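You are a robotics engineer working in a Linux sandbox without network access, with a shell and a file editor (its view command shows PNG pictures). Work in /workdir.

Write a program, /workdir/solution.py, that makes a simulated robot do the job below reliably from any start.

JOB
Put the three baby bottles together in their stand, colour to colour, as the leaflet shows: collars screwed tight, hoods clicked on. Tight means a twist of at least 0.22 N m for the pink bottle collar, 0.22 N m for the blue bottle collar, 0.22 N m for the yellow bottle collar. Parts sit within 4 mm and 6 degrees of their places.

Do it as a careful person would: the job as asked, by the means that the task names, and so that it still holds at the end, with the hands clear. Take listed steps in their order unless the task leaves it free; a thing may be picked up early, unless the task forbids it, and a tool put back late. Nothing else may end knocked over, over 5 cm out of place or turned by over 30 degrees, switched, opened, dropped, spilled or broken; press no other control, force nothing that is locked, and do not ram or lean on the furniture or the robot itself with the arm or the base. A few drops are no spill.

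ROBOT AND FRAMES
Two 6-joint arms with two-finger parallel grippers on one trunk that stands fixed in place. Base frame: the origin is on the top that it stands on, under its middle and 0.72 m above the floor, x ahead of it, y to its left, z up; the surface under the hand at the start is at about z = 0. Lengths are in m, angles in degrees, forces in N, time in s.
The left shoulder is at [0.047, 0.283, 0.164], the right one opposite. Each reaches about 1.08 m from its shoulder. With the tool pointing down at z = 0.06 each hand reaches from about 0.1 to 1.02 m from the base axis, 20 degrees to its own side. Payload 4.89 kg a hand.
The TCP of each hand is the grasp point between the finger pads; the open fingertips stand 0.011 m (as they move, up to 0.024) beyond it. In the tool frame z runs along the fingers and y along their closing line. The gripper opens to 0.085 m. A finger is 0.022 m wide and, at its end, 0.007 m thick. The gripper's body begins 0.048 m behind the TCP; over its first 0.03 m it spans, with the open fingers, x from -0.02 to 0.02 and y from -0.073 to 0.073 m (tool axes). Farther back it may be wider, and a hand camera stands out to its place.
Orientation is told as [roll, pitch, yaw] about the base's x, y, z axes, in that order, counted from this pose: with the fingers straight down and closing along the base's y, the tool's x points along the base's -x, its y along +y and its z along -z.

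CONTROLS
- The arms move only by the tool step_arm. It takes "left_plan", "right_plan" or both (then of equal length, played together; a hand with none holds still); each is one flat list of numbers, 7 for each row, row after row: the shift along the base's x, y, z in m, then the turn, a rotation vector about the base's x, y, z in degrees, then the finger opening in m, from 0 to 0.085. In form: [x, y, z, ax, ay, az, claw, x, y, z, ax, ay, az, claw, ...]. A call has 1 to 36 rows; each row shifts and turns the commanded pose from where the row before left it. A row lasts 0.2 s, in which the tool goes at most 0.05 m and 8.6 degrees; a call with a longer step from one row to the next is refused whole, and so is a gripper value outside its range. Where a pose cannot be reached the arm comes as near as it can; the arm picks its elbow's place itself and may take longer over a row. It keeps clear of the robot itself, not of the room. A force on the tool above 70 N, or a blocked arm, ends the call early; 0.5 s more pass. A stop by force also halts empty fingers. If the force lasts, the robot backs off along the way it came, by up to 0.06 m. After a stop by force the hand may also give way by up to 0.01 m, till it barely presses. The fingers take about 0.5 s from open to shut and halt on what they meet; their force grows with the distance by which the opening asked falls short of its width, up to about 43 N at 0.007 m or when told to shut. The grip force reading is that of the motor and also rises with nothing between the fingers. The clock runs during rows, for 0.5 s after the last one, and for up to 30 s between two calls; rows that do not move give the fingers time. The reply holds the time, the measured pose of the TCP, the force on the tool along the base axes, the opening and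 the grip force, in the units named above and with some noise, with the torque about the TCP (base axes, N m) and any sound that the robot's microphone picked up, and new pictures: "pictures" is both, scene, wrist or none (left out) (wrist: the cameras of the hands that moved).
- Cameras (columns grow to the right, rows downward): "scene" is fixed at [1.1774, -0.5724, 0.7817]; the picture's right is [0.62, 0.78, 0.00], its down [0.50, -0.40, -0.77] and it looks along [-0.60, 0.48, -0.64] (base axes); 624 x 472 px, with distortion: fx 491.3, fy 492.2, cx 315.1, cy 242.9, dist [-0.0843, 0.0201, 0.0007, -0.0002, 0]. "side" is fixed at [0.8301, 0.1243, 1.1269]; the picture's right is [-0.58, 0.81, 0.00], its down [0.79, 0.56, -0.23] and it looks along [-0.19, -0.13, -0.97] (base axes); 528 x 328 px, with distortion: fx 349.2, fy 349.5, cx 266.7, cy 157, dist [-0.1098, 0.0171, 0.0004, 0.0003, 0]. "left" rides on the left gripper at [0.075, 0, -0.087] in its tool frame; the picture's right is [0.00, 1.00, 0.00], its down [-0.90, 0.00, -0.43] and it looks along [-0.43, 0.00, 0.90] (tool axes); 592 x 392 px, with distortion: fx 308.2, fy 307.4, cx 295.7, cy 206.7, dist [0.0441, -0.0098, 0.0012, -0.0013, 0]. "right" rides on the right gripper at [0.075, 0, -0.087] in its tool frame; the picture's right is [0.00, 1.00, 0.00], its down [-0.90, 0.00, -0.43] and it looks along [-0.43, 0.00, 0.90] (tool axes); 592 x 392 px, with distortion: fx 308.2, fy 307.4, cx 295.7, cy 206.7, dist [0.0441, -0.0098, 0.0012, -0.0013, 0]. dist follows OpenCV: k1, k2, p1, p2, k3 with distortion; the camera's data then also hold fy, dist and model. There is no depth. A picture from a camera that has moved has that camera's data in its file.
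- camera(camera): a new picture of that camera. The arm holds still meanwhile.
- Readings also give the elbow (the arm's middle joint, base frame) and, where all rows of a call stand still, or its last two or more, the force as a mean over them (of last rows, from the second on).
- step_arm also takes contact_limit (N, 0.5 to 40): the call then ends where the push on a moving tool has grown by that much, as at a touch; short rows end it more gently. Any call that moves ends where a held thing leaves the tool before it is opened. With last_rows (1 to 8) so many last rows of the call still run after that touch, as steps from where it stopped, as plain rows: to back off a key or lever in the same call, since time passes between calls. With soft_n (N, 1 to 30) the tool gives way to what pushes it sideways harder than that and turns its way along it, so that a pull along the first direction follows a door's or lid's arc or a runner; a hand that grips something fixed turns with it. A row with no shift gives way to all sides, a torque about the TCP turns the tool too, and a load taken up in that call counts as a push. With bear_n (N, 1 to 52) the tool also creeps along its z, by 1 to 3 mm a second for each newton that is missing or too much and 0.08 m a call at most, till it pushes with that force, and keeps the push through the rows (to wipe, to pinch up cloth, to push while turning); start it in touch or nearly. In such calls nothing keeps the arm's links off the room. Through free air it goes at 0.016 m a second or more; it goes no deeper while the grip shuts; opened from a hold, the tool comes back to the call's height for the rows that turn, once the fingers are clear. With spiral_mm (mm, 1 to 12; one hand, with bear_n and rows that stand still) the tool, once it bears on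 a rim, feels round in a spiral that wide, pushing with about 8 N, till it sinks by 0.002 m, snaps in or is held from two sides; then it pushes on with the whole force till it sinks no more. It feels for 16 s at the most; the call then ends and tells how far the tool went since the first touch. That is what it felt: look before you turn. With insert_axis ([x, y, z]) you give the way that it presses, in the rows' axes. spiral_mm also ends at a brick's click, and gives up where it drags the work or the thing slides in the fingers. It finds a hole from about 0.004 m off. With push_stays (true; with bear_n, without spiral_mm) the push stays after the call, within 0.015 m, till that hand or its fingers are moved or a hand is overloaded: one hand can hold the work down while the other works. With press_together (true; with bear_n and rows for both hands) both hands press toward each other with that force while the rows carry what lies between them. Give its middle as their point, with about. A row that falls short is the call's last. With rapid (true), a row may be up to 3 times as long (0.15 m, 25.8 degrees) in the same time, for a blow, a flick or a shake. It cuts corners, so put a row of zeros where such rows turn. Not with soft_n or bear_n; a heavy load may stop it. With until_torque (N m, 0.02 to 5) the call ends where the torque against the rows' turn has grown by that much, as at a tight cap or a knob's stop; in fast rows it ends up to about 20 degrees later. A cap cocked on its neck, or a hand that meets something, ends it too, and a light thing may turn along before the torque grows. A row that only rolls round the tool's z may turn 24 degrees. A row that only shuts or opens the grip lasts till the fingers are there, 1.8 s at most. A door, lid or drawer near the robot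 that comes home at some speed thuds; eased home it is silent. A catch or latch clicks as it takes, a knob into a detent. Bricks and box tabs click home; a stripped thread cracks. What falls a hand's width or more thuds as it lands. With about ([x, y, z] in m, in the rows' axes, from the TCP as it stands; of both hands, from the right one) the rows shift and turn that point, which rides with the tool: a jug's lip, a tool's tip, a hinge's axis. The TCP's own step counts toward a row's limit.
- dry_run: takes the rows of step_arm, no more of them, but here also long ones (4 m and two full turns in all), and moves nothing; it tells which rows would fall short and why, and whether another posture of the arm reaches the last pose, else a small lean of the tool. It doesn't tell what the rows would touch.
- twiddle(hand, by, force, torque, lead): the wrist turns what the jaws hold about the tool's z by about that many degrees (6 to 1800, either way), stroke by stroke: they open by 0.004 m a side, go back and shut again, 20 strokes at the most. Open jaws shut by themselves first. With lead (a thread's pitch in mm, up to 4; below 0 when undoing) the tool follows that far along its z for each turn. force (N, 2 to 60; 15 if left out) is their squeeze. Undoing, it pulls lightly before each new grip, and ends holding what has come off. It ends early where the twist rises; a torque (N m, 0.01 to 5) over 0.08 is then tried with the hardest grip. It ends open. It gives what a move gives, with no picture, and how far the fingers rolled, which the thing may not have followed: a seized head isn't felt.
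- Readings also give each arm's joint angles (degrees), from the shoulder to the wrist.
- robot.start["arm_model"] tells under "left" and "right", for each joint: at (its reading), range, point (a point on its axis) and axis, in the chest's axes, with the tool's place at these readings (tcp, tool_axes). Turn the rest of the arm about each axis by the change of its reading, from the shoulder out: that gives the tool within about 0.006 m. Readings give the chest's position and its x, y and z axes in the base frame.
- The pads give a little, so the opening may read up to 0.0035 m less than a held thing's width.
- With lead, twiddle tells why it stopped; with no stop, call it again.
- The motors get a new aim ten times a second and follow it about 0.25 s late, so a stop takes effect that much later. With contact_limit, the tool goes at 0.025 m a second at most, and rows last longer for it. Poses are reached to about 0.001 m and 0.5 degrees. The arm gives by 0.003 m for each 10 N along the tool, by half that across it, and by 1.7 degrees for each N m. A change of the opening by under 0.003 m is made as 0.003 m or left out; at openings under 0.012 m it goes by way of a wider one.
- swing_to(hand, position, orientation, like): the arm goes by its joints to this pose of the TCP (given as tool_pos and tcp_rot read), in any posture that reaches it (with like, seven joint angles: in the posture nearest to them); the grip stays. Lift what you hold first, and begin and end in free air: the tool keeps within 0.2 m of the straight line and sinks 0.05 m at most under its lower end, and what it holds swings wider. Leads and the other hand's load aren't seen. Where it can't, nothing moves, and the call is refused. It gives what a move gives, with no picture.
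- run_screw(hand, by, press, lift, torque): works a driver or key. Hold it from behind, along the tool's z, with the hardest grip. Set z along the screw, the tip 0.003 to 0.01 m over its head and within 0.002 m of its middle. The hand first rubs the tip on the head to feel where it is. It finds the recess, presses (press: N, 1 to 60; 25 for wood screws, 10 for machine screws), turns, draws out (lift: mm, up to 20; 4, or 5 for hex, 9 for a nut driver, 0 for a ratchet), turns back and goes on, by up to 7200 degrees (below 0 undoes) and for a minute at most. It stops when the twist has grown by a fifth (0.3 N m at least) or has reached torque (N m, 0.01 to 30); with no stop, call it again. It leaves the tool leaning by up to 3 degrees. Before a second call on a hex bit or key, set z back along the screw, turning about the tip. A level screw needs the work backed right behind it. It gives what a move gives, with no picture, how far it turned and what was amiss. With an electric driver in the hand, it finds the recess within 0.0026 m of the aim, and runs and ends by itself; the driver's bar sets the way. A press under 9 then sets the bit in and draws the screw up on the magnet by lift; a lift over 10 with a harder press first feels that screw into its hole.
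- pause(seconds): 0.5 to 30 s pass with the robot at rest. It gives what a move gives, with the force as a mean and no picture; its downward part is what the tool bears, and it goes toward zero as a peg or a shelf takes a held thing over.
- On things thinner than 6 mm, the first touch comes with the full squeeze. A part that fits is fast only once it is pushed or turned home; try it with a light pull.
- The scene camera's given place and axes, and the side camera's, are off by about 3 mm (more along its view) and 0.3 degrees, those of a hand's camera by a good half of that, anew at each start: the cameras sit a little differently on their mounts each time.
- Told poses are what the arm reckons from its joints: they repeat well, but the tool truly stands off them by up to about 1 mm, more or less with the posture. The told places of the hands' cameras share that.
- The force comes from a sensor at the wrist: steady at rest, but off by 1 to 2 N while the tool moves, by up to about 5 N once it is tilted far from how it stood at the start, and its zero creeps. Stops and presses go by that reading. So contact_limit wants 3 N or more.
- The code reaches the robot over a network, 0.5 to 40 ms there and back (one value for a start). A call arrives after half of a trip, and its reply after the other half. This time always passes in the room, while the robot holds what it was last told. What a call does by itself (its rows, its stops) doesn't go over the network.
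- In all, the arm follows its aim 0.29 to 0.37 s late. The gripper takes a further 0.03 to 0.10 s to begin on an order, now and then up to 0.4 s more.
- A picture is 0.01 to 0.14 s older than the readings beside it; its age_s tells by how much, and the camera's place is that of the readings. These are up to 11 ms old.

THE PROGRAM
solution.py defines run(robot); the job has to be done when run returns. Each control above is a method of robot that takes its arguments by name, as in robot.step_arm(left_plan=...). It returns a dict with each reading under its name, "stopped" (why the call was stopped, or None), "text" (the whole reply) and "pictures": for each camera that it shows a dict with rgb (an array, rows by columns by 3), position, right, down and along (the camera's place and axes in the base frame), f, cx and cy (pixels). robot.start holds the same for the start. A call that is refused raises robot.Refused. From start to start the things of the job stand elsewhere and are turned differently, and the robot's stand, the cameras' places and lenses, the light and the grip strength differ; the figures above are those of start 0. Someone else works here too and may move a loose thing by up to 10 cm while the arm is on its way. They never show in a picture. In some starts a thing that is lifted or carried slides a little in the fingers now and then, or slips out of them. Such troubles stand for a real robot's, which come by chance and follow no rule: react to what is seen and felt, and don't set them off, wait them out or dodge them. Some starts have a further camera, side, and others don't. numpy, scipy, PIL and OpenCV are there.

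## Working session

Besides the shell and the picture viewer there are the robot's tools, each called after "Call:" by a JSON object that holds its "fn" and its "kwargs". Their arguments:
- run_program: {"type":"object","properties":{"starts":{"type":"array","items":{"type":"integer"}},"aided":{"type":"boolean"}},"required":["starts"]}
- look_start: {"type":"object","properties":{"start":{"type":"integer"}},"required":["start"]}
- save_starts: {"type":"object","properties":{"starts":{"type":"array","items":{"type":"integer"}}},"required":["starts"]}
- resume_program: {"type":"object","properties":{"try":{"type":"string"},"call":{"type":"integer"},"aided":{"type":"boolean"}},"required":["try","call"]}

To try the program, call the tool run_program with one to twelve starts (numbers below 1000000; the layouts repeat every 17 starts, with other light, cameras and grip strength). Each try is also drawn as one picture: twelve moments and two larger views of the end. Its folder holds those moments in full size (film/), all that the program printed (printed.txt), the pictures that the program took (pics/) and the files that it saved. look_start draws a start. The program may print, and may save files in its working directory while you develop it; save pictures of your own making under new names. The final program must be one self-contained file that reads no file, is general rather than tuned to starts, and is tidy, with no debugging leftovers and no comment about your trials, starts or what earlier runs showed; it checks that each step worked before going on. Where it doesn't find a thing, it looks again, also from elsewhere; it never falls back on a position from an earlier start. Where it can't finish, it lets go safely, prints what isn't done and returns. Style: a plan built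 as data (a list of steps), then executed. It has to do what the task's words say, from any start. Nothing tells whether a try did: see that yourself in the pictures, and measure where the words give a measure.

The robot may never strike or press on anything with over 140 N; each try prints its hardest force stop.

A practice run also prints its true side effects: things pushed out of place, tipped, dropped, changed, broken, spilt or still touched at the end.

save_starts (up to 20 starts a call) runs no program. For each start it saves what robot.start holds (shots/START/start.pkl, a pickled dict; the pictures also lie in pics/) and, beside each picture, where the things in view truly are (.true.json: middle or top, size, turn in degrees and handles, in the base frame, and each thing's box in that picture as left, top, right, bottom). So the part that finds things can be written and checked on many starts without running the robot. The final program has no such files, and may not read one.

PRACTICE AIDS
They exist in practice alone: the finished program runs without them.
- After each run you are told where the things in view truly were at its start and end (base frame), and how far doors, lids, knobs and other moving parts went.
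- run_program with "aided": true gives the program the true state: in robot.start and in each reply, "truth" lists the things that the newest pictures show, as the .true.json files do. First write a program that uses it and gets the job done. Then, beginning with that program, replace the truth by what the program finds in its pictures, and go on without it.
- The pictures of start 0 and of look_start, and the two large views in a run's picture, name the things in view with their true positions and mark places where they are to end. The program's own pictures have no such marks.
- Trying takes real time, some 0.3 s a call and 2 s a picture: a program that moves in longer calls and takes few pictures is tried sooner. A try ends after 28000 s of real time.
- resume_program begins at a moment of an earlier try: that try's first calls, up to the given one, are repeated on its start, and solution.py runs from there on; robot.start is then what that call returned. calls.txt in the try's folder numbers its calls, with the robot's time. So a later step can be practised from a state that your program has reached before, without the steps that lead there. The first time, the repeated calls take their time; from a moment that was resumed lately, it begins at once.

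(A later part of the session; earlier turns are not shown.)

```bash
cd /workdir && ls && wc -l src/*.py && cat src/a_head.py src/b_kin.py
```

```text
build.py
colstat.py
dev.py
dev_close.py
dev_log.py
dev_survey.py
dev_swing.py
dev_trace.py
ed.py
lib0.py
mkscenes.py
mont.py
pics
runs
shots
solution.py
src
start0
t10.py
t11.py
t12.py
t13.py
t14.py
t15.py
t16.py
t17.py
t18.py
t19.py
t2.py
t20.py
t21.py
t3.py
t4.py
t5.py
t6.py
t7.py
t8.py
t9.py
t_kin.py
v
vis0.py
  160 src/a_head.py
  138 src/b_kin.py
  182 src/c_shapes.py
  313 src/d_vision.py
  249 src/e_arm.py
  132 src/f_find.py
  192 src/g_grasp.py
  245 src/h_table.py
  352 src/i_job.py
 1963 total
"""Assemble three baby bottles in their stand, in the order of the leaflet.

The hand cameras survey the table, and known shapes are fitted to the pictures. Every move is
checked against that model of the table. Each part is measured before it is gripped, in the
hand, and again after it has been put in place. Lengths are in metres, angles in degrees.
"""
import itertools
from collections import Counter, namedtuple
from contextlib import suppress
from dataclasses import dataclass, replace
from functools import cached_property

import cv2
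import numpy as np
from scipy import ndimage
from scipy.sparse.csgraph import dijkstra
from scipy.spatial.distance import cdist
from scipy.spatial.transform import Rotation

MM = 1e-3
UP = np.array([0.0, 0.0, 1.0])
TOOL_DOWN = np.diag([-1.0, 1.0, -1.0])
COLOURS = ("pink", "blue", "yellow")


class Trouble(Exception):
    """An attempt went wrong; another one may work."""


# ---------------------------------------------------------------------------- geometry

def unit(v):
    return v / np.maximum(np.linalg.norm(v, axis=-1, keepdims=True), 1e-12)


def dot(a, b):
    return np.sum(a * b, axis=-1)


def norm(v):
    return np.linalg.norm(v, axis=-1)


def turn(rotation_vector):
    return Rotation.from_rotvec(rotation_vector, degrees=True).as_matrix()


def heading(angle):
    """Level unit vector at this angle from the base's x."""
    a = np.radians(angle)
    return np.stack([np.cos(a), np.sin(a), 0 * a], axis=-1)


def angle_between(a, b):
    return np.degrees(np.arctan2(norm(np.cross(a, b)), dot(a, b)))


def shortest_turn(a, b):
    """Smallest rotation that takes direction a to direction b."""
    return turn(unit(np.cross(a, b)) * angle_between(a, b))


def frame_around(axis):
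    """Rotation matrix whose third column is the axis."""
    x = unit(np.cross(axis, UP if abs(axis[2]) < 0.9 else [0.0, -1.0, 0.0]))
    return np.column_stack([x, np.cross(axis, x), axis])


def tool_axes(yaw, pitch=0.0):
    """Tool orientation; a negative pitch tips the fingers away from the camera's side."""
    return turn(UP * yaw) @ turn([0.0, pitch, 0.0]) @ TOOL_DOWN


@dataclass
class Box:
    centre: np.ndarray
    axes: np.ndarray
    half: np.ndarray

    def bounds(self):
        return self.centre, norm(self.half)

    def distance(self, points):
        q = np.abs((points - self.centre) @ self.axes) - self.half
        return norm(np.maximum(q, 0)) + np.minimum(q.max(axis=-1), 0)


@dataclass
class Cylinder:
    foot: np.ndarray
    axis: np.ndarray
    radius: float
    height: float

    def bounds(self):
        return self.foot + self.axis * self.height / 2, np.hypot(self.radius, self.height / 2)

    def distance(self, points):
        offset = points - self.foot
        along = offset @ self.axis
        out = np.sqrt(np.maximum(dot(offset, offset) - along ** 2, 0)) - self.radius
        over = np.abs(along - self.height / 2) - self.height / 2
        return (np.hypot(np.maximum(out, 0), np.maximum(over, 0))
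                + np.minimum(np.maximum(out, over), 0))


@dataclass
class Capsule:
    start: np.ndarray
    end: np.ndarray
    radius: float

    def bounds(self):
        return (self.start + self.end) / 2, norm(self.end - self.start) / 2 + self.radius

    def distance(self, points):
        span = self.end - self.start
        share = np.clip(dot(points - self.start, span) / (dot(span, span) + 1e-12), 0, 1)
        return norm(points - self.start - share[..., None] * span) - self.radius


@dataclass
class Spheres:
    centres: np.ndarray
    radii: np.ndarray

    def bounds(self):
        middle = self.centres.mean(axis=0)
        return middle, np.max(norm(self.centres - middle) + self.radii)

    def distance(self, points):
        return (cdist(points, self.centres) - self.radii).min(axis=1)


@dataclass
class Fence:
    """Upright walls round the place of work."""
    low: np.ndarray
    high: np.ndarray

    def bounds(self):
        return np.zeros(3), np.inf

    def distance(self, points):
        return np.minimum(points[..., :2] - self.low, self.high - points[..., :2]).min(axis=-1)


def clearance(centres, radii, obstacles, floor=0.0, horizon=0.04):
    """Least gap of each set of spheres to the floor and the obstacles, up to the horizon."""
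    gap = centres[..., 2] - floor
    radii = np.broadcast_to(radii, gap.shape)
    squares = dot(centres, centres)
    for obstacle in obstacles:
        middle, reach = obstacle.bounds()
        near = squares - 2 * (centres @ middle) + middle @ middle < (radii + reach + horizon) ** 2
        if near.any():
            gap[near] = np.minimum(gap[near], obstacle.distance(centres[near]))
    return np.minimum((gap - radii).min(axis=-1), horizon)


# ---------------------------------------------------------------------------- the robot's shape

FULL_OPEN = 0.085
CAMERA_AT = np.array([0.075, 0.0, -0.087])
MAST = (Cylinder(np.array([-0.01, 0.0, 0.0]), UP, 0.06, 0.15),
        Capsule(np.array([-0.01, 0.0, 0.1]), np.array([-0.01, 0.0, 1.0]), 0.04))


def fingertip(width):
    """How far the fingertips stand beyond the TCP at this opening."""
    return 0.0105 + np.sqrt(0.0571 ** 2 - (width / 2 - 0.0049) ** 2) - 0.043


def finger_shapes(width, side):
    """Points on one finger, and spheres along its linkage, as rows of x, y, z, radius."""
    inner, tip = width / 2, fingertip(width)
    pad = [(x, y, tip - back, 0) for back in (0, 0.009, 0.018, 0.028, 0.0375)
           for x in (-0.011, 0, 0.011) for y in (inner, inner + 0.0075)]
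    pad += [(x, inner + 0.0135, tip - back, 0) for back in (0.005, 0.016, 0.027, 0.0375)
            for x in (-0.009, 0, 0.009)]
    elbow = (0.056 + 0.07 * width, -0.058 - 0.25 * width)
    chain = np.array([(inner + 0.009, tip - 0.046), (inner + 0.024, tip - 0.046), elbow,
                      (0.035, -0.08)])
    path = np.vstack([np.linspace(a, b, n, endpoint=False)
                      for a, b, n in zip(chain, chain[1:], (1, 5, 2))])
    links = [(x, y, z, 0.009) for y, z in path for x in (-0.007, 0.007)]
    links += [(x, y, z, 0.007) for y, z in np.linspace(chain[0], (0.015, -0.06), 4)[1:]
              for x in (-0.012, 0.012)]
    return np.array(pad) * [1, side, 1, 1], np.array(links) * [1, side, 1, 1]


def hand_spheres(width):
    """The whole hand in the tool frame, as rows of x, y, z, radius."""
    palm = [(x, y, -0.055, 0.008) for x in (-0.01, 0.01) for y in (-0.014, 0, 0.014)]
    palm += [(0, y, z, 0.017) for y in (-0.024, 0, 0.024) for z in (-0.07, -0.09)]
    collar = [(*(0.027 * heading(a)[:2]), -0.109, 0.014) for a in range(0, 360, 45)]
    camera = [(0.079, 0, -0.096, 0.025), (0.05, 0, -0.113, 0.012),
              (-0.04, 0, -0.088, 0.021), (-0.04, 0, -0.105, 0.021)]
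    fingers = [shape for side in (-1, 1) for shape in finger_shapes(width, side)]
    return np.vstack(fingers + [palm, collar, camera])


class Chain:
    """Kinematics of one arm, elbow up. A posture is: heading, lean of the upper arm, bend of
    the elbow, dip of the wrist, swing of the tool and its spin. Postures may be stacked."""

    LOW = np.array([-150.0, -55.0, 12.0, -95.0, 16.0, -171.0])
    HIGH = np.array([150.0, 100.0, 158.0, 130.0, 164.0, 171.0])
    SPHERES_PER_LINK = (8, 22, 4, 14, 5, 5, 6)

    def __init__(self, model, chest):
        point = np.array(model["point"]) + chest
        across = np.array(model["axis"][1])
        offset = (point - point[0]) @ across
        flat = point - offset[:, None] * across
        tool_z = np.array(model["axis"][6])
        tcp = np.array(model["tcp"]) + chest
        self.base = point[0]
        self.shoulder_offset, self.wrist_offset = offset[1], offset[5]
        self.upper, self.fore = norm(flat[3] - flat[1]), norm(flat[4] - flat[3])
        self.wrist = abs((tcp - point[5]) @ np.array(model["axis"][5]))
        self.hand = abs((tcp - point[5]) @ tool_z)

    def solve(self, position, axes):
        """Postures for tool poses; rows of NaN where a pose is out of reach."""
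        tool_x, tool_z = axes[..., 0], axes[..., 2]
        centre = position - self.hand * tool_z - self.base
        with np.errstate(invalid="ignore"):
            head = np.degrees(np.arctan2(centre[..., 1], centre[..., 0])
                              - np.arcsin(self.wrist_offset / norm(centre[..., :2])))
            ahead, across = heading(head), heading(head + 90)
            link = unit(np.cross(tool_z, across))
            out = dot(centre - self.wrist * link, ahead)
            high = (centre - self.wrist * link)[..., 2]
            bend = np.arccos((out ** 2 + high ** 2 - self.upper ** 2 - self.fore ** 2)
                             / (2 * self.upper * self.fore))
        lean = np.arctan2(out, high) - np.arctan2(self.fore * np.sin(bend),
                                                  self.upper + self.fore * np.cos(bend))
        dip = np.arctan2(-link[..., 2], dot(link, ahead))
        spin = np.arctan2(-dot(tool_x, np.cross(tool_z, link)), -dot(tool_x, link))
        return np.stack([head, np.degrees(lean), np.degrees(bend), np.degrees(dip),
                         angle_between(tool_z, across), np.degrees(spin)], axis=-1)

    def slack(self, posture):
        """Degrees left to the nearest joint limit; negative beyond it or out of reach."""
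        pitch = posture[..., 1] + posture[..., 2] - posture[..., 3]
        slack = np.minimum(np.minimum(posture - self.LOW, self.HIGH - posture).min(axis=-1),
                           np.minimum(pitch + 55, 260 - pitch))
        return np.nan_to_num(slack, nan=-1.0)

    def frames(self, posture):
        """The tool's position and axes, and the links as capsules."""
        head, lean, bend, dip, swing, spin = np.moveaxis(np.radians(posture)[..., None], -2, 0)
        ahead, across = heading(posture[..., 0]), heading(posture[..., 0] + 90)
        elbow = self.base + self.upper * (np.sin(lean) * ahead + np.cos(lean) * UP)
        first = elbow + self.fore * (np.sin(lean + bend) * ahead + np.cos(lean + bend) * UP)
        link = np.cos(dip) * ahead - np.sin(dip) * UP
        second = first + self.wrist_offset * across
        third = second + self.wrist * link
        z = np.cos(swing) * across + np.sin(swing) * np.cross(across, link)
        x = -np.cos(spin) * link - np.sin(spin) * np.cross(z, link)
        side = self.shoulder_offset * across
        links = (Capsule(self.base + 0 * side, self.base + 1.15 * side, 0.06),
                 Capsule(self.base + side, elbow + side, 0.05),
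                 Capsule(elbow + 1.15 * side, elbow, 0.064),
                 Capsule(elbow, first, 0.046),
                 Capsule(first - 0.15 * side, second, 0.048),
                 Capsule(second - 0.02 * link, third, 0.048),
                 Capsule(third - 0.02 * z, third + (self.hand - 0.128) * z, 0.044))
        return third + self.hand * z, np.stack([x, np.cross(z, x), z], axis=-1), links

    def pedestal(self):
        return Cylinder(self.base * [1, 1, 0], UP, 0.078, 0.23)

    def link_spheres(self, links, which):
        links, counts = links[which], self.SPHERES_PER_LINK[which]
        centres = [np.linspace(link.start, link.end, count, axis=-2)
                   for link, count in zip(links, counts)]
        return np.concatenate(centres, axis=-2), np.repeat([link.radius for link in links], counts)

    def upper_clearance(self, links, obstacles):
        """The upper arm's place is known so well that its gap counts several times over."""
        return 4 * (clearance(*self.link_spheres(links, slice(2)), obstacles) - 0.002)

    def clearance(self, posture, spheres, obstacles, floor=0.0):
        """Least gap of the arm, with these spheres on its tool, to the room and to itself."""
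        position, axes, links = self.frames(posture)
        hand = position[:, None] + spheres[:, :3] @ np.swapaxes(axes, 1, 2)
        gap = np.min([clearance(hand, spheres[:, 3], [*obstacles, self.pedestal()], floor),
                      clearance(*self.link_spheres(links, slice(2, None)), obstacles, floor),
                      self.upper_clearance(links, obstacles)], axis=0)
        bulky = spheres[:, 3] > 0.0085
        for link in links[:2] + links[3:5]:
            own = Capsule(link.start[:, None], link.end[:, None], link.radius)
            gap = np.minimum(gap, (own.distance(hand[:, bulky]) - spheres[bulky, 3]).min(axis=1))
        return gap
```

```bash
cd /workdir && cat src/c_shapes.py src/d_vision.py
```

```text
# ---------------------------------------------------------------------------- the things

Outline = namedtuple("Outline", "tint pieces")   # convex pieces that show one tint together
Grip = namedtuple("Grip", "height depth width opening squeeze penalty")


def round_piece(*profile, centre=(0, 0)):
    """Points of a convex solid of revolution, from heights and radii in mm."""
    ring = heading(np.arange(0, 360, 10.0))
    return MM * np.vstack([radius * ring + [*centre, height] for height, radius in profile])


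def block_piece(xs, ys, zs):
    return MM * np.array(list(itertools.product(xs, ys, zs)), float)


@dataclass(eq=False)
class Shape:
    """What is known of one kind of thing. Its origin is the middle of its foot."""
    name: str
    outlines: list              # the tint "own" stands for the thing's colour
    solids: list                # cylinders (from, to, radius) or blocks (ranges), in mm
    grips: tuple = ()           # with which it can be put in place
    spare_grips: tuple = ()     # with which it can only be fetched or held
    lies_at: float = 90.0       # tilt of a part that lies on its side
    seat: float = 0.0           # height of the foot when assembled
    hover: float = 0.0          # height of the foot from which it is lowered

    @property
    def height(self):
        return MM * max(solid[1] for solid in self.solids)

    @cached_property
    def points(self):
        return np.vstack([piece for outline in self.outlines for piece in outline.pieces])

    @cached_property
    def middle(self):
        return (self.points.min(axis=0) + self.points.max(axis=0)) / 2


def grips(heights, depth, width, squeeze=0, penalty=0.0):
    """In mm: heights on the part (of the pads' lowest point; for spare grips, of their middle),
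    how deep it lies between the pads, its width there, and the opening asked for to hold it.
    Each grip comes with a wide opening, and with a narrow one for tight places."""
    return tuple(Grip(*(MM * np.array([height, depth, width, width + play, squeeze])),
                      penalty + extra + 0.3 * rank)
                 for rank, height in enumerate(heights) for play, extra in ((18, 0), (8, 1.5)))


BOTTLE = Shape("bottle",
               [Outline("pale", [round_piece((0, 21), (4, 24.5), (70, 24.7), (83, 16.5)),
                                 round_piece((82, 16.5), (98, 16.5))]),
                Outline("own", [round_piece((57.5, 25.3), (69, 25.3))])],
               [(0, 76, 25), (76, 98, 17)],
               grips((46, 28), 10, 50) + grips((85,), 6, 33, penalty=1.0), grips((38, 20), 10, 50),
               seat=0.005, hover=0.037)
VENT = Shape("vent",
             [Outline("teal", [round_piece((0, 3.5), (55, 3.5)),
                               round_piece((55, 10), (57, 11.8), (63, 12.3)),
                               round_piece((63, 16.5), (66, 16.5)),
                               round_piece((66, 5.3), (78, 5.3), (79, 4.3))])],
             [(0, 54, 4), (54, 63, 12.5), (63, 66, 16.5), (66, 79, 5.5)],
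             grips((67.2,), 6, 11), grips((40, 28, 16), 3, 7), lies_at=79, seat=0.039, hover=0.115)
TEAT = Shape("teat",
             [Outline("amber", [round_piece((0, 16.5), (3, 16.5)),
                                round_piece((3, 12.7), (12, 12.7), (22, 5)),
                                round_piece((20, 5), (30, 5.3), (33, 3))])],
             [(0, 3, 16.5), (3, 17, 12.7), (17, 33, 5.3)],
             grips((5,), 6, 25, squeeze=20), grips((1.5,), 5, 33, squeeze=27), lies_at=112, seat=0.106, hover=0.132)
COLLAR = Shape("collar",
               [Outline("own", [round_piece((0, 23.5), (1, 24.3), (11, 24.3)),
                                round_piece((11, 21.5), (17, 21.5), (19, 20))]),
                Outline("dark", [round_piece((18.5, 13.3))])],
               [(0, 11, 24.5), (11, 19, 21.5)],
               grips((2.5,), 6, 48.5) + grips((12,), 5, 43, penalty=2.0), grips((6,), 6, 48.5),
               seat=0.0975, hover=0.148)
HOOD = Shape("hood",
             [Outline("own", [round_piece((0, 25), (5, 25), (38, 23), (42, 20))]),
              Outline("own", [round_piece((0, 25), (5, 25))])],
             [(0, 42, 25)],
             grips((12,), 8, 48.5), grips((10,), 8, 49), seat=0.105, hover=0.148)
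ON_HOOD = Grip(HOOD.height, 0.0, 0.02, 0.02, 0.02, 0.0)     # the fingertips on top of a hood
THREAD = 0.005          # how far a collar sinks as it is screwed on


def raised(shape, tint):
    """The first outline and the solids of a part, as they lie on an assembled bottle."""
    rise = shape.seat - BOTTLE.seat - THREAD * (shape is COLLAR)
    return (Outline(tint, [piece + rise * UP for piece in shape.outlines[0].pieces]),
            [(low + rise / MM, high + rise / MM, radius) for low, high, radius in shape.solids])


CLOSED = Shape("closed bottle",
               [Outline("pale", BOTTLE.outlines[0].pieces[:1]), BOTTLE.outlines[1],
                raised(COLLAR, "own")[0], Outline("amber", raised(TEAT, "")[0].pieces[1:])],
               BOTTLE.solids + raised(COLLAR, "")[1] + raised(TEAT, "")[1][1:],
               grips((90,), 6, 48.5) + grips((46,), 10, 50, penalty=0.5), BOTTLE.spare_grips,
               seat=BOTTLE.seat, hover=BOTTLE.hover)

SOCKETS = {"pink": (-85, 6), "blue": (0, 6), "yellow": (85, 6)}
STAND = Shape("stand",
              [Outline("pale", [block_piece((-127.5, 127.5), (-42.5, 42.5), (0, 22))]),
               Outline("dark", [round_piece((22, 26.3), centre=c) for c in SOCKETS.values()]),
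               *(Outline(colour, [block_piece((x - 18, x + 18), (-38, -26), (22,))])
                 for colour, (x, _) in SOCKETS.items())],
              [((-127.5, 127.5), (-42.5, 42.5), (0, 22))])
LEAFLET_LEAN = 58.0
LEAFLET = Shape("leaflet", [Outline("pale", [block_piece((-210, 210), (0, 297), (0,))])],
                [((-212, 212), (0, 299), (-6, 1)), ((-200, 200), (0, 120), (-110, 0))])
BOARD = Shape("board", [Outline("light", [block_piece((-139, 139), (-121, 121), (10,))])],
              [((-141, 141), (-123, 123), (-10, 10))])
POST = Shape("post", [Outline("dark", [round_piece((34, 4.5))])], [(0, 34, 11.5)])


@dataclass(eq=False)
class Thing:
    shape: Shape
    colour: str
    position: np.ndarray
    axes: np.ndarray
    support: float = 0.0        # how much of its outline the last pictures showed

    def __str__(self):
        return f"{self.colour or ''} {self.shape.name}".strip()

    @property
    def axis(self):
        return self.axes[:, 2]

    @property
    def centre(self):
        return self.place(self.shape.middle)

    @property
    def lowest(self):
        return self.place(self.shape.points)[:, 2].min()

    @property
    def tilt(self):
        return angle_between(self.axis, UP)

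    def place(self, points):
        return self.position + points @ self.axes.T

    def outlines(self):
        return [Outline(self.colour if tint == "own" else tint, [self.place(p) for p in pieces])
                for tint, pieces in self.shape.outlines]

    def carried(self, position, axes):
        """A copy of a thing that is given in a frame with this pose."""
        return replace(self, position=position + axes @ self.position, axes=axes @ self.axes)

    def seen_from(self, position, axes):
        """A copy that is given in a frame with this pose."""
        return self.carried(-position @ axes, axes.T)

    def become(self, fitted):
        self.position, self.axes, self.support = fitted.position, fitted.axes, fitted.support

    def moved(self, shift, rotation=np.eye(3)):
        """A copy, turned about its centre and shifted."""
        centre = self.centre
        return replace(self, position=centre + shift + rotation @ (self.position - centre),
                       axes=rotation @ self.axes)

    def obstacles(self):
        solids = [MM * np.array(solid) for solid in self.shape.solids]
        return [Box(self.place(s.mean(axis=1)), self.axes, np.ptp(s, axis=1) / 2) if s.ndim == 2
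                else Cylinder(self.position + s[0] * self.axis, self.axis, s[2], s[1] - s[0])
                for s in solids]

    def spheres(self):
        """A round part as rows of x, y, z, radius."""
        rows = []
        for low, high, radius in MM * np.array(self.shape.solids):
            size = min(radius, max((high - low) / 2, 0.003))
            ring = (radius - size) * heading(np.arange(0, 360, 30.0 if radius > size else 360))
            for height in np.linspace(low + size, high - size, int((high - low) / size)):
                rows += [(*point, 1.05 * size) for point in self.place(ring + height * UP)]
        return np.array(rows)

# ---------------------------------------------------------------------------- pictures

# A tint is a stretch, from weak to strong, in the plane of log(red / green), log(green / blue).
TINTS = {"wood": ((0.22, 0.28), (0.33, 0.47)), "pale": ((0.1, 0.1), (-0.03, -0.03)),
         "pink": ((0.36, -0.04), (1.0, -0.3)), "blue": ((-0.16, -0.2), (-0.9, -0.6)),
         "yellow": ((0.19, 0.62), (0.25, 1.7)), "teal": ((-0.4, 0.08), (-1.2, 0.08)),
         "amber": ((0.5, 1.1), (0.65, 2.3))}
TABLE_CHROMA = np.array([0.24, 0.31])
TABLE = np.array([[-0.1, -0.69], [0.9, 0.69]])      # where things are sought
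RAY_STEPS = 0.004 * np.arange(1, 13)[:, None] ** 1.35
Edges = namedtuple("Edges", "points normals offsets strength likeness span blur")


def chroma(rgb):
    logs = np.log(rgb + 8)
    return logs[..., :2] - logs[..., 1:]


def unlikeness(rgb, tint, weakest=0.0):
    """How far colours are from a tint, leaving out this share of its weak end."""
    if tint in ("dark", "light"):
        return (0.6 if tint == "dark" else -1.0) * np.log(rgb.min(axis=-1) + 20)
    weak, strong = np.array(TINTS[tint], np.float32)
    offset, span = chroma(rgb) - weak, strong - weak
    share = np.clip(offset @ span / (span @ span), weakest, 1)
    return norm(offset - share[..., None] * span)


class View:
    """One picture, with the pixels that the robot covers masked."""

    def __init__(self, picture, mount):
        self.mount = mount      # shift and turn from the camera's told pose to its true one
        self.told_position = np.array(picture["position"])
        self.told_axes = Rotation.from_matrix(
            np.column_stack([picture["right"], picture["down"], picture["along"]])).as_matrix()
        self.focal = np.array([picture["f"], picture.get("fy", picture["f"])])
        self.middle = np.array([picture["cx"], picture["cy"]])
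        self.distortion = picture.get("dist", np.zeros(5))
        self.rgb = self.balanced(cv2.GaussianBlur(picture["rgb"].astype(np.float32), (0, 0), 0.6))
        self.hidden = np.zeros(self.rgb.shape[:2], np.uint8)
        self.screens = []       # boxes that hide what lies behind them
        self.follow_mount()

    @staticmethod
    def balanced(rgb):
        """Take out the colour cast, going by the wood of the table."""
        seen, wood = chroma(rgb[::4, ::4]).reshape(-1, 2), TABLE_CHROMA
        for radius in (0.14, 0.1, 0.07):
            near = seen[norm(seen - wood) < radius]
            if len(near) > 0.05 * len(seen):
                wood = np.median(near, axis=0)
        red, blue = wood - TABLE_CHROMA
        return (rgb + 8) * np.exp([-red, 0, blue]).astype(np.float32) - 7.99

    def follow_mount(self):
        self.position = self.told_position + self.told_axes @ self.mount[:3]
        self.axes = self.told_axes @ turn(self.mount[3:])

    def local(self, points):
        return (points - self.position) @ self.axes

    def project(self, points):
        local = self.local(points)
        x, y = np.moveaxis(local[..., :2] / np.maximum(local[..., 2:], 0.005), -1, 0)
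        k1, k2, p1, p2, k3 = self.distortion
        r = np.minimum(x * x + y * y, 2.0)
        gain = 1 + r * (k1 + r * (k2 + r * k3)) + 2 * (p1 * np.clip(y, -2, 2)
                                                       + p2 * np.clip(x, -2, 2))
        return np.stack([x * gain + p2 * r, y * gain + p1 * r], -1) * self.focal + self.middle

    def hide(self, points, radii=0.0):
        """Mask the convex hull of these points or spheres."""
        depth = self.local(points)[:, 2]
        radii = np.broadcast_to(radii, depth.shape)
        ahead = depth > radii + 0.008
        if ahead.any():
            ring = heading(np.arange(0, 360, 30.0))
            rays = unit(points[ahead] - self.position)
            across = unit(np.cross(rays, self.axes[:, 1]))
            rims = points[ahead, None] + radii[ahead, None, None] * 1.05 * (
                ring[:, :1] * across[:, None] + ring[:, 1:2] * np.cross(rays, across)[:, None])
            hull = cv2.convexHull(self.project(rims).reshape(-1, 2).round().astype(np.int32))
            cv2.fillConvexPoly(self.hidden, hull, 1)
            cv2.polylines(self.hidden, [hull], True, 1, 4)

    def sees(self, points, pixels):
        height, width = self.hidden.shape
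        column, row = np.moveaxis(pixels.round().astype(int), -1, 0)
        seen = (column > 1) & (column < width - 2) & (row > 1) & (row < height - 2)
        seen[seen] = self.hidden[row[seen], column[seen]] == 0
        for screen in self.screens:
            eye = (self.position - screen.centre) @ screen.axes
            ends = (points - screen.centre) @ screen.axes
            share = eye[2] / (eye[2] - ends[..., 2] + 1e-9)
            through = eye[:2] + share[..., None] * (ends[..., :2] - eye[:2])
            seen &= ~((share > 0) & (share < 0.93) & (np.abs(through) < screen.half[:2]).all(-1))
        return seen

    def sample(self, pixels, image=None):
        return cv2.remap(self.rgb if image is None else image, pixels.astype(np.float32), None,
                         cv2.INTER_LINEAR, borderMode=cv2.BORDER_REPLICATE)

    def evidence(self):
        """For each tint, how surely each pixel shows it."""
        weights = np.exp(-(np.array([unlikeness(self.rgb, tint) for tint in TINTS]) / 0.12) ** 2)
        brightness = self.rgb.max(axis=-1)
        shares = dict(zip(TINTS, weights / (weights.sum(axis=0) + 1e-4)
                          * np.clip(brightness / 25 - 1, 0, 1)))
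        wood, patch = shares["wood"] + 1e-3, (41, 41)
        relative = brightness * cv2.blur(wood, patch) / cv2.blur(wood * (brightness + 1), patch)
        return {**shares, "dark": np.clip(2.2 - 3 * relative, 0, 1),
                "light": wood * np.clip(5 * (relative - 1), -1, 1)}

    def trace(self, pieces, spacing):
        """Points along the outline of convex pieces, with their normals in the picture."""
        hulls = []
        for piece in pieces:
            local = self.local(piece)
            if local[:, 2].min() < 0.02:
                return np.zeros((0, 3)), np.zeros((0, 2))
            flat = self.focal * local[:, :2] / local[:, 2:]
            order = cv2.convexHull(flat.astype(np.float32), returnPoints=False)[:, 0]
            order = np.append(order, order[0])
            sides = np.diff(flat[order], axis=0)
            hulls.append((piece[order], flat[order], norm(sides), unit(sides[:, ::-1] * [1, -1])))
        points, normals = [], []
        for own in hulls:
            corners, flat, lengths, outward = own
            marks = np.append(0, np.cumsum(lengths))
            along = np.arange(0, marks[-1], max(spacing, marks[-1] / 150))
            side = np.searchsorted(marks, along, side="right") - 1
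            share = ((along - marks[side]) / lengths[side])[:, None]
            beyond = flat[side] + share * (flat[side + 1] - flat[side]) + 1.5 * outward[side]
            free = np.ones(len(side), bool)
            for other in hulls:
                if other is not own:
                    free &= (beyond @ other[3].T - dot(other[1][:-1], other[3])).max(axis=1) > 0
            points.append((corners[side] + share * (corners[side + 1] - corners[side]))[free])
            normals.append(outward[side][free])
        return np.vstack(points), np.vstack(normals)

    def edges(self, outline, reach, solids):
        """For the points of an outline that these solids do not hide: how many pixels farther
        out the edge of its tint lies, within this reach (m), and how distinct that edge is."""
        points, normals = self.trace(outline.pieces, 2.5)
        pixels = self.project(points)
        seen = self.sees(points, pixels)
        if solids and seen.any():
            rays = points[:, None] + RAY_STEPS * unit(self.position - points)[:, None]
            seen &= clearance(rays, 0.0, solids, floor=-1.0, horizon=0.0) > -0.001
        if seen.sum() < 4:
            return None
        points, normals, pixels = points[seen], normals[seen], pixels[seen]
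        scale = self.focal[0] / np.median(self.local(points)[:, 2])
        span = int(np.clip(reach * scale, 2, 24))
        steps = np.arange(-span - 3, span + 4)
        rgb = self.sample(pixels[:, None] + steps[:, None] * normals[:, None])
        unlike = unlikeness(rgb, outline.tint, weakest=0.35)
        contrast = np.clip((unlike[:, 4:] - unlike[:, :-4]) / 0.2, 0, 1)
        slope = norm(rgb[:, 3:-1] - rgb[:, 1:-3])
        merit = contrast * np.sqrt(slope) * np.exp(-0.5 * (steps[2:-2] / (span + 1)) ** 2)
        rows, best = np.arange(len(points)), 1 + merit[:, 1:-1].argmax(axis=1)
        before, peak, after = ((contrast * slope)[rows, best + k] for k in (-1, 0, 1))
        nudge = 0.5 * (after - before) / np.maximum(2 * peak - before - after, 1e-3)
        likeness = (np.clip(2 - unlikeness(rgb[rows, best], outline.tint) / 0.14, 0, 1)
                    if outline.tint in TINTS else np.ones(len(rows)))
        return Edges(points, normals, steps[2 + best] + np.clip(nudge, -1, 1),
                     contrast[rows, best], likeness, span, max(MM * scale, 1.0))


class Volume:
    """The tints that several views agree on, in a grid of points over the table."""

    def __init__(self, views, step, levels, low=TABLE[0], high=TABLE[1]):
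        self.step, self.levels, self.low = step, np.asarray(levels), np.asarray(low)
        grid = np.stack(np.meshgrid(*(np.arange(a, b, step) for a, b in zip(low, high)), [0],
                                    indexing="ij"), axis=-1)[:, :, 0].astype(np.float32)
        self.counts = np.zeros((len(levels), *grid.shape[:2]), np.float32)
        self.shares = {tint: self.counts.copy() for tint in (*TINTS, "dark", "light")}
        for view in views:
            evidence = view.evidence()
            for level, height in enumerate(levels):
                points = grid + height * UP
                pixels = view.project(points)
                seen = view.sees(points, pixels)
                self.counts[level] += seen
                for tint, image in evidence.items():
                    self.shares[tint][level] += seen * view.sample(pixels, image)
        for share in self.shares.values():
            share /= self.counts + 0.5

    def on_table(self, place):
        """Whether this place was seen more than once, and with wood all round it."""
        ring = place[:2] + 0.055 * heading(np.arange(0, 360, 15.0))[:, :2]
        cells = np.clip(np.round((ring - self.low) / self.step).astype(int), 0,
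                        np.array(self.counts.shape[1:]) - 1)
        return (self.shares["wood"][0][tuple(cells.T)].mean() > 0.36
                and self.counts[0][tuple(cells.T)].mean() > 1.3)

    def score(self, marks):
        """How well marks (tint, weight, points) fit when shifted to each place of the grid."""
        total = np.zeros(self.counts.shape[1:], np.float32)
        rows, columns = total.shape
        for tint, weight, points in marks:
            levels = np.abs(points[:, 2:] - self.levels).argmin(axis=1)
            for level, (i, j) in zip(levels, np.round(points[:, :2] / self.step).astype(int)):
                total[max(-i, 0):rows - max(i, 0), max(-j, 0):columns - max(j, 0)] += (
                    self.shares[tint][level, max(i, 0):rows + min(i, 0),
                                      max(j, 0):columns + min(j, 0)] * (weight / len(points)))
        return total

    def search(self, things, marks_of, apart, least):
        """Good places for any of these poses of a thing, best first."""
        scores = np.array([self.score(marks_of(thing)) for thing in things])
        best = scores.max(axis=0)
        peaks = np.argwhere((best == ndimage.maximum_filter(best, int(2 * apart / self.step) + 1))
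                            & (best > least))
        peaks = sorted(peaks, key=lambda peak: -best[tuple(peak)])[:30]
        return [replace(things[scores[:, i, j].argmax()], support=best[i, j])
                .moved([*(self.low + self.step * np.array([i, j])), 0]) for i, j in peaks]


# ---------------------------------------------------------------------------- fitting shapes

# How far a pose may be from its guess: along, then about, the three axes of a frame.
Leeway = namedtuple("Leeway", "spread frame", defaults=[np.eye(3)])
FREE = Leeway((0.03, 0.03, 0.012, 25, 25, 25))
LEVEL = Leeway((0.03, 0.03, 0.0003, 0.1, 0.1, 15))
UPRIGHT = Leeway((0.03, 0.03, 0.004, 0.1, 0.1, 0.1))
LEANING = Leeway((0.03, 0.03, 0.002, 0.5, 0.5, 15))
MOUNT_SPREAD = np.array([0.003, 0.003, 0.003, 0.3, 0.3, 0.3])
VIEW_SPREAD = 0.0007
NARROW = (0.008, 0.006, 0.004, 0.002, 0.0015)       # how far edges are sought, round by round
WIDE = (0.015, 0.011, 0.008, 0.006, 0.004, 0.003, 0.002, 0.0015)


def pose_error(thing, guess, frame):
    spin = Rotation.from_matrix(thing.axes @ guess.axes.T).as_rotvec(degrees=True)
    return np.append((thing.centre - guess.centre) @ frame, spin @ frame)


def edge_slopes(view, edges, centre, frame):
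    """How the edges' offsets change with a thing's shift and turn, and with the view's mount."""
    local = view.local(edges.points)
    pull = edges.normals * view.focal / local[:, 2:]
    pull = np.column_stack([pull, -dot(pull, local[:, :2]) / local[:, 2]])
    push = pull @ view.axes.T
    pose = np.hstack([push @ frame, np.radians(np.cross(edges.points - centre, push)) @ frame])
    return pose, push, -np.hstack([pull, np.radians(np.cross(local, pull))])


def support_of(hits, outlines):
    """The share of points that lie on an edge; each of a thing's outlines has to show."""
    counts = np.bincount(outlines)
    shares = (np.bincount(outlines, hits) + 1) / (counts + 2)
    return np.prod(shares ** (counts / max(len(hits), 1))) * len(hits) / (len(hits) + 8)


def fit(guesses, leeways, views, reaches=NARROW, among=(), calibrate=False):
    """Move things till their outlines lie on the edges in the views. They may hide each other,
    or be hidden by the things they are among. Each view may be off by a little of its own;
    with calibrate, the mount that the views share is fitted as well."""
    things = list(guesses)
    first_view, size = 6 * len(things), 6 * len(things) + 3 * len(views) + 6
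    spreads = np.concatenate([*(leeway.spread for leeway in leeways),
                              [VIEW_SPREAD] * 3 * len(views),
                              MOUNT_SPREAD * (1 if calibrate else 1e-4)])
    shifts = np.zeros((len(views), 3))
    for reach in reaches:
        columns = []
        for t, thing in enumerate(things):
            solids = [solid for other in (*things, *among) if other is not thing
                      for solid in other.obstacles()]
            for (v, view), (o, outline) in itertools.product(enumerate(views),
                                                             enumerate(thing.outlines())):
                edges = view.edges(outline._replace(pieces=[p + shifts[v] for p in outline.pieces]),
                                   reach, solids)
                if edges is not None:
                    rows, own = np.zeros((len(edges.points), size)), first_view + 3 * v
                    rows[:, 6 * t:6 * t + 6], rows[:, own:own + 3], rows[:, -6:] = edge_slopes(
                        view, edges, thing.centre, leeways[t].frame)
                    columns.append((rows * spreads, *np.broadcast_arrays(*edges[2:], t, o)))
        if not columns:
            return [replace(thing, support=0.0) for thing in guesses]
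        slopes, gaps, strength, likeness, spans, blur, owners, outlines = map(np.concatenate,
                                                                              zip(*columns))
        errors = np.concatenate([*(pose_error(thing, guess, leeway.frame) for thing, guess, leeway
                                   in zip(things, guesses, leeways)), shifts.ravel(),
                                 views[0].mount * calibrate])
        change = np.zeros(size)
        for tolerance in (0.6, 0.4, 0.25, 0.25):
            misfit = (gaps - slopes @ change) / np.maximum(tolerance * spans, 0.7)
            trust = strength * (0.3 + 0.7 * likeness) / (1 + misfit ** 2) ** 2
            change = np.linalg.solve(slopes.T @ (trust[:, None] * slopes) + np.eye(size),
                                     slopes.T @ (trust * gaps) - errors / spreads)
        hits = strength * likeness * np.exp(-0.5 * ((gaps - slopes @ change) / blur) ** 2)
        change *= spreads
        things = [replace(thing.moved(leeway.frame @ step[:3], turn(leeway.frame @ step[3:])),
                          support=support_of(hits[owners == t], outlines[owners == t]))
                  for t, (thing, leeway, step)
                  in enumerate(zip(things, leeways, change[:first_view].reshape(-1, 6)))]
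        shifts += change[first_view:-6].reshape(-1, 3)
        if calibrate:
            views[0].mount += change[-6:]
            for view in views:
                view.follow_mount()
    return things


def refit(thing, views, leeway=FREE, **options):
    return fit([thing], [leeway], views, **options)[0]
```

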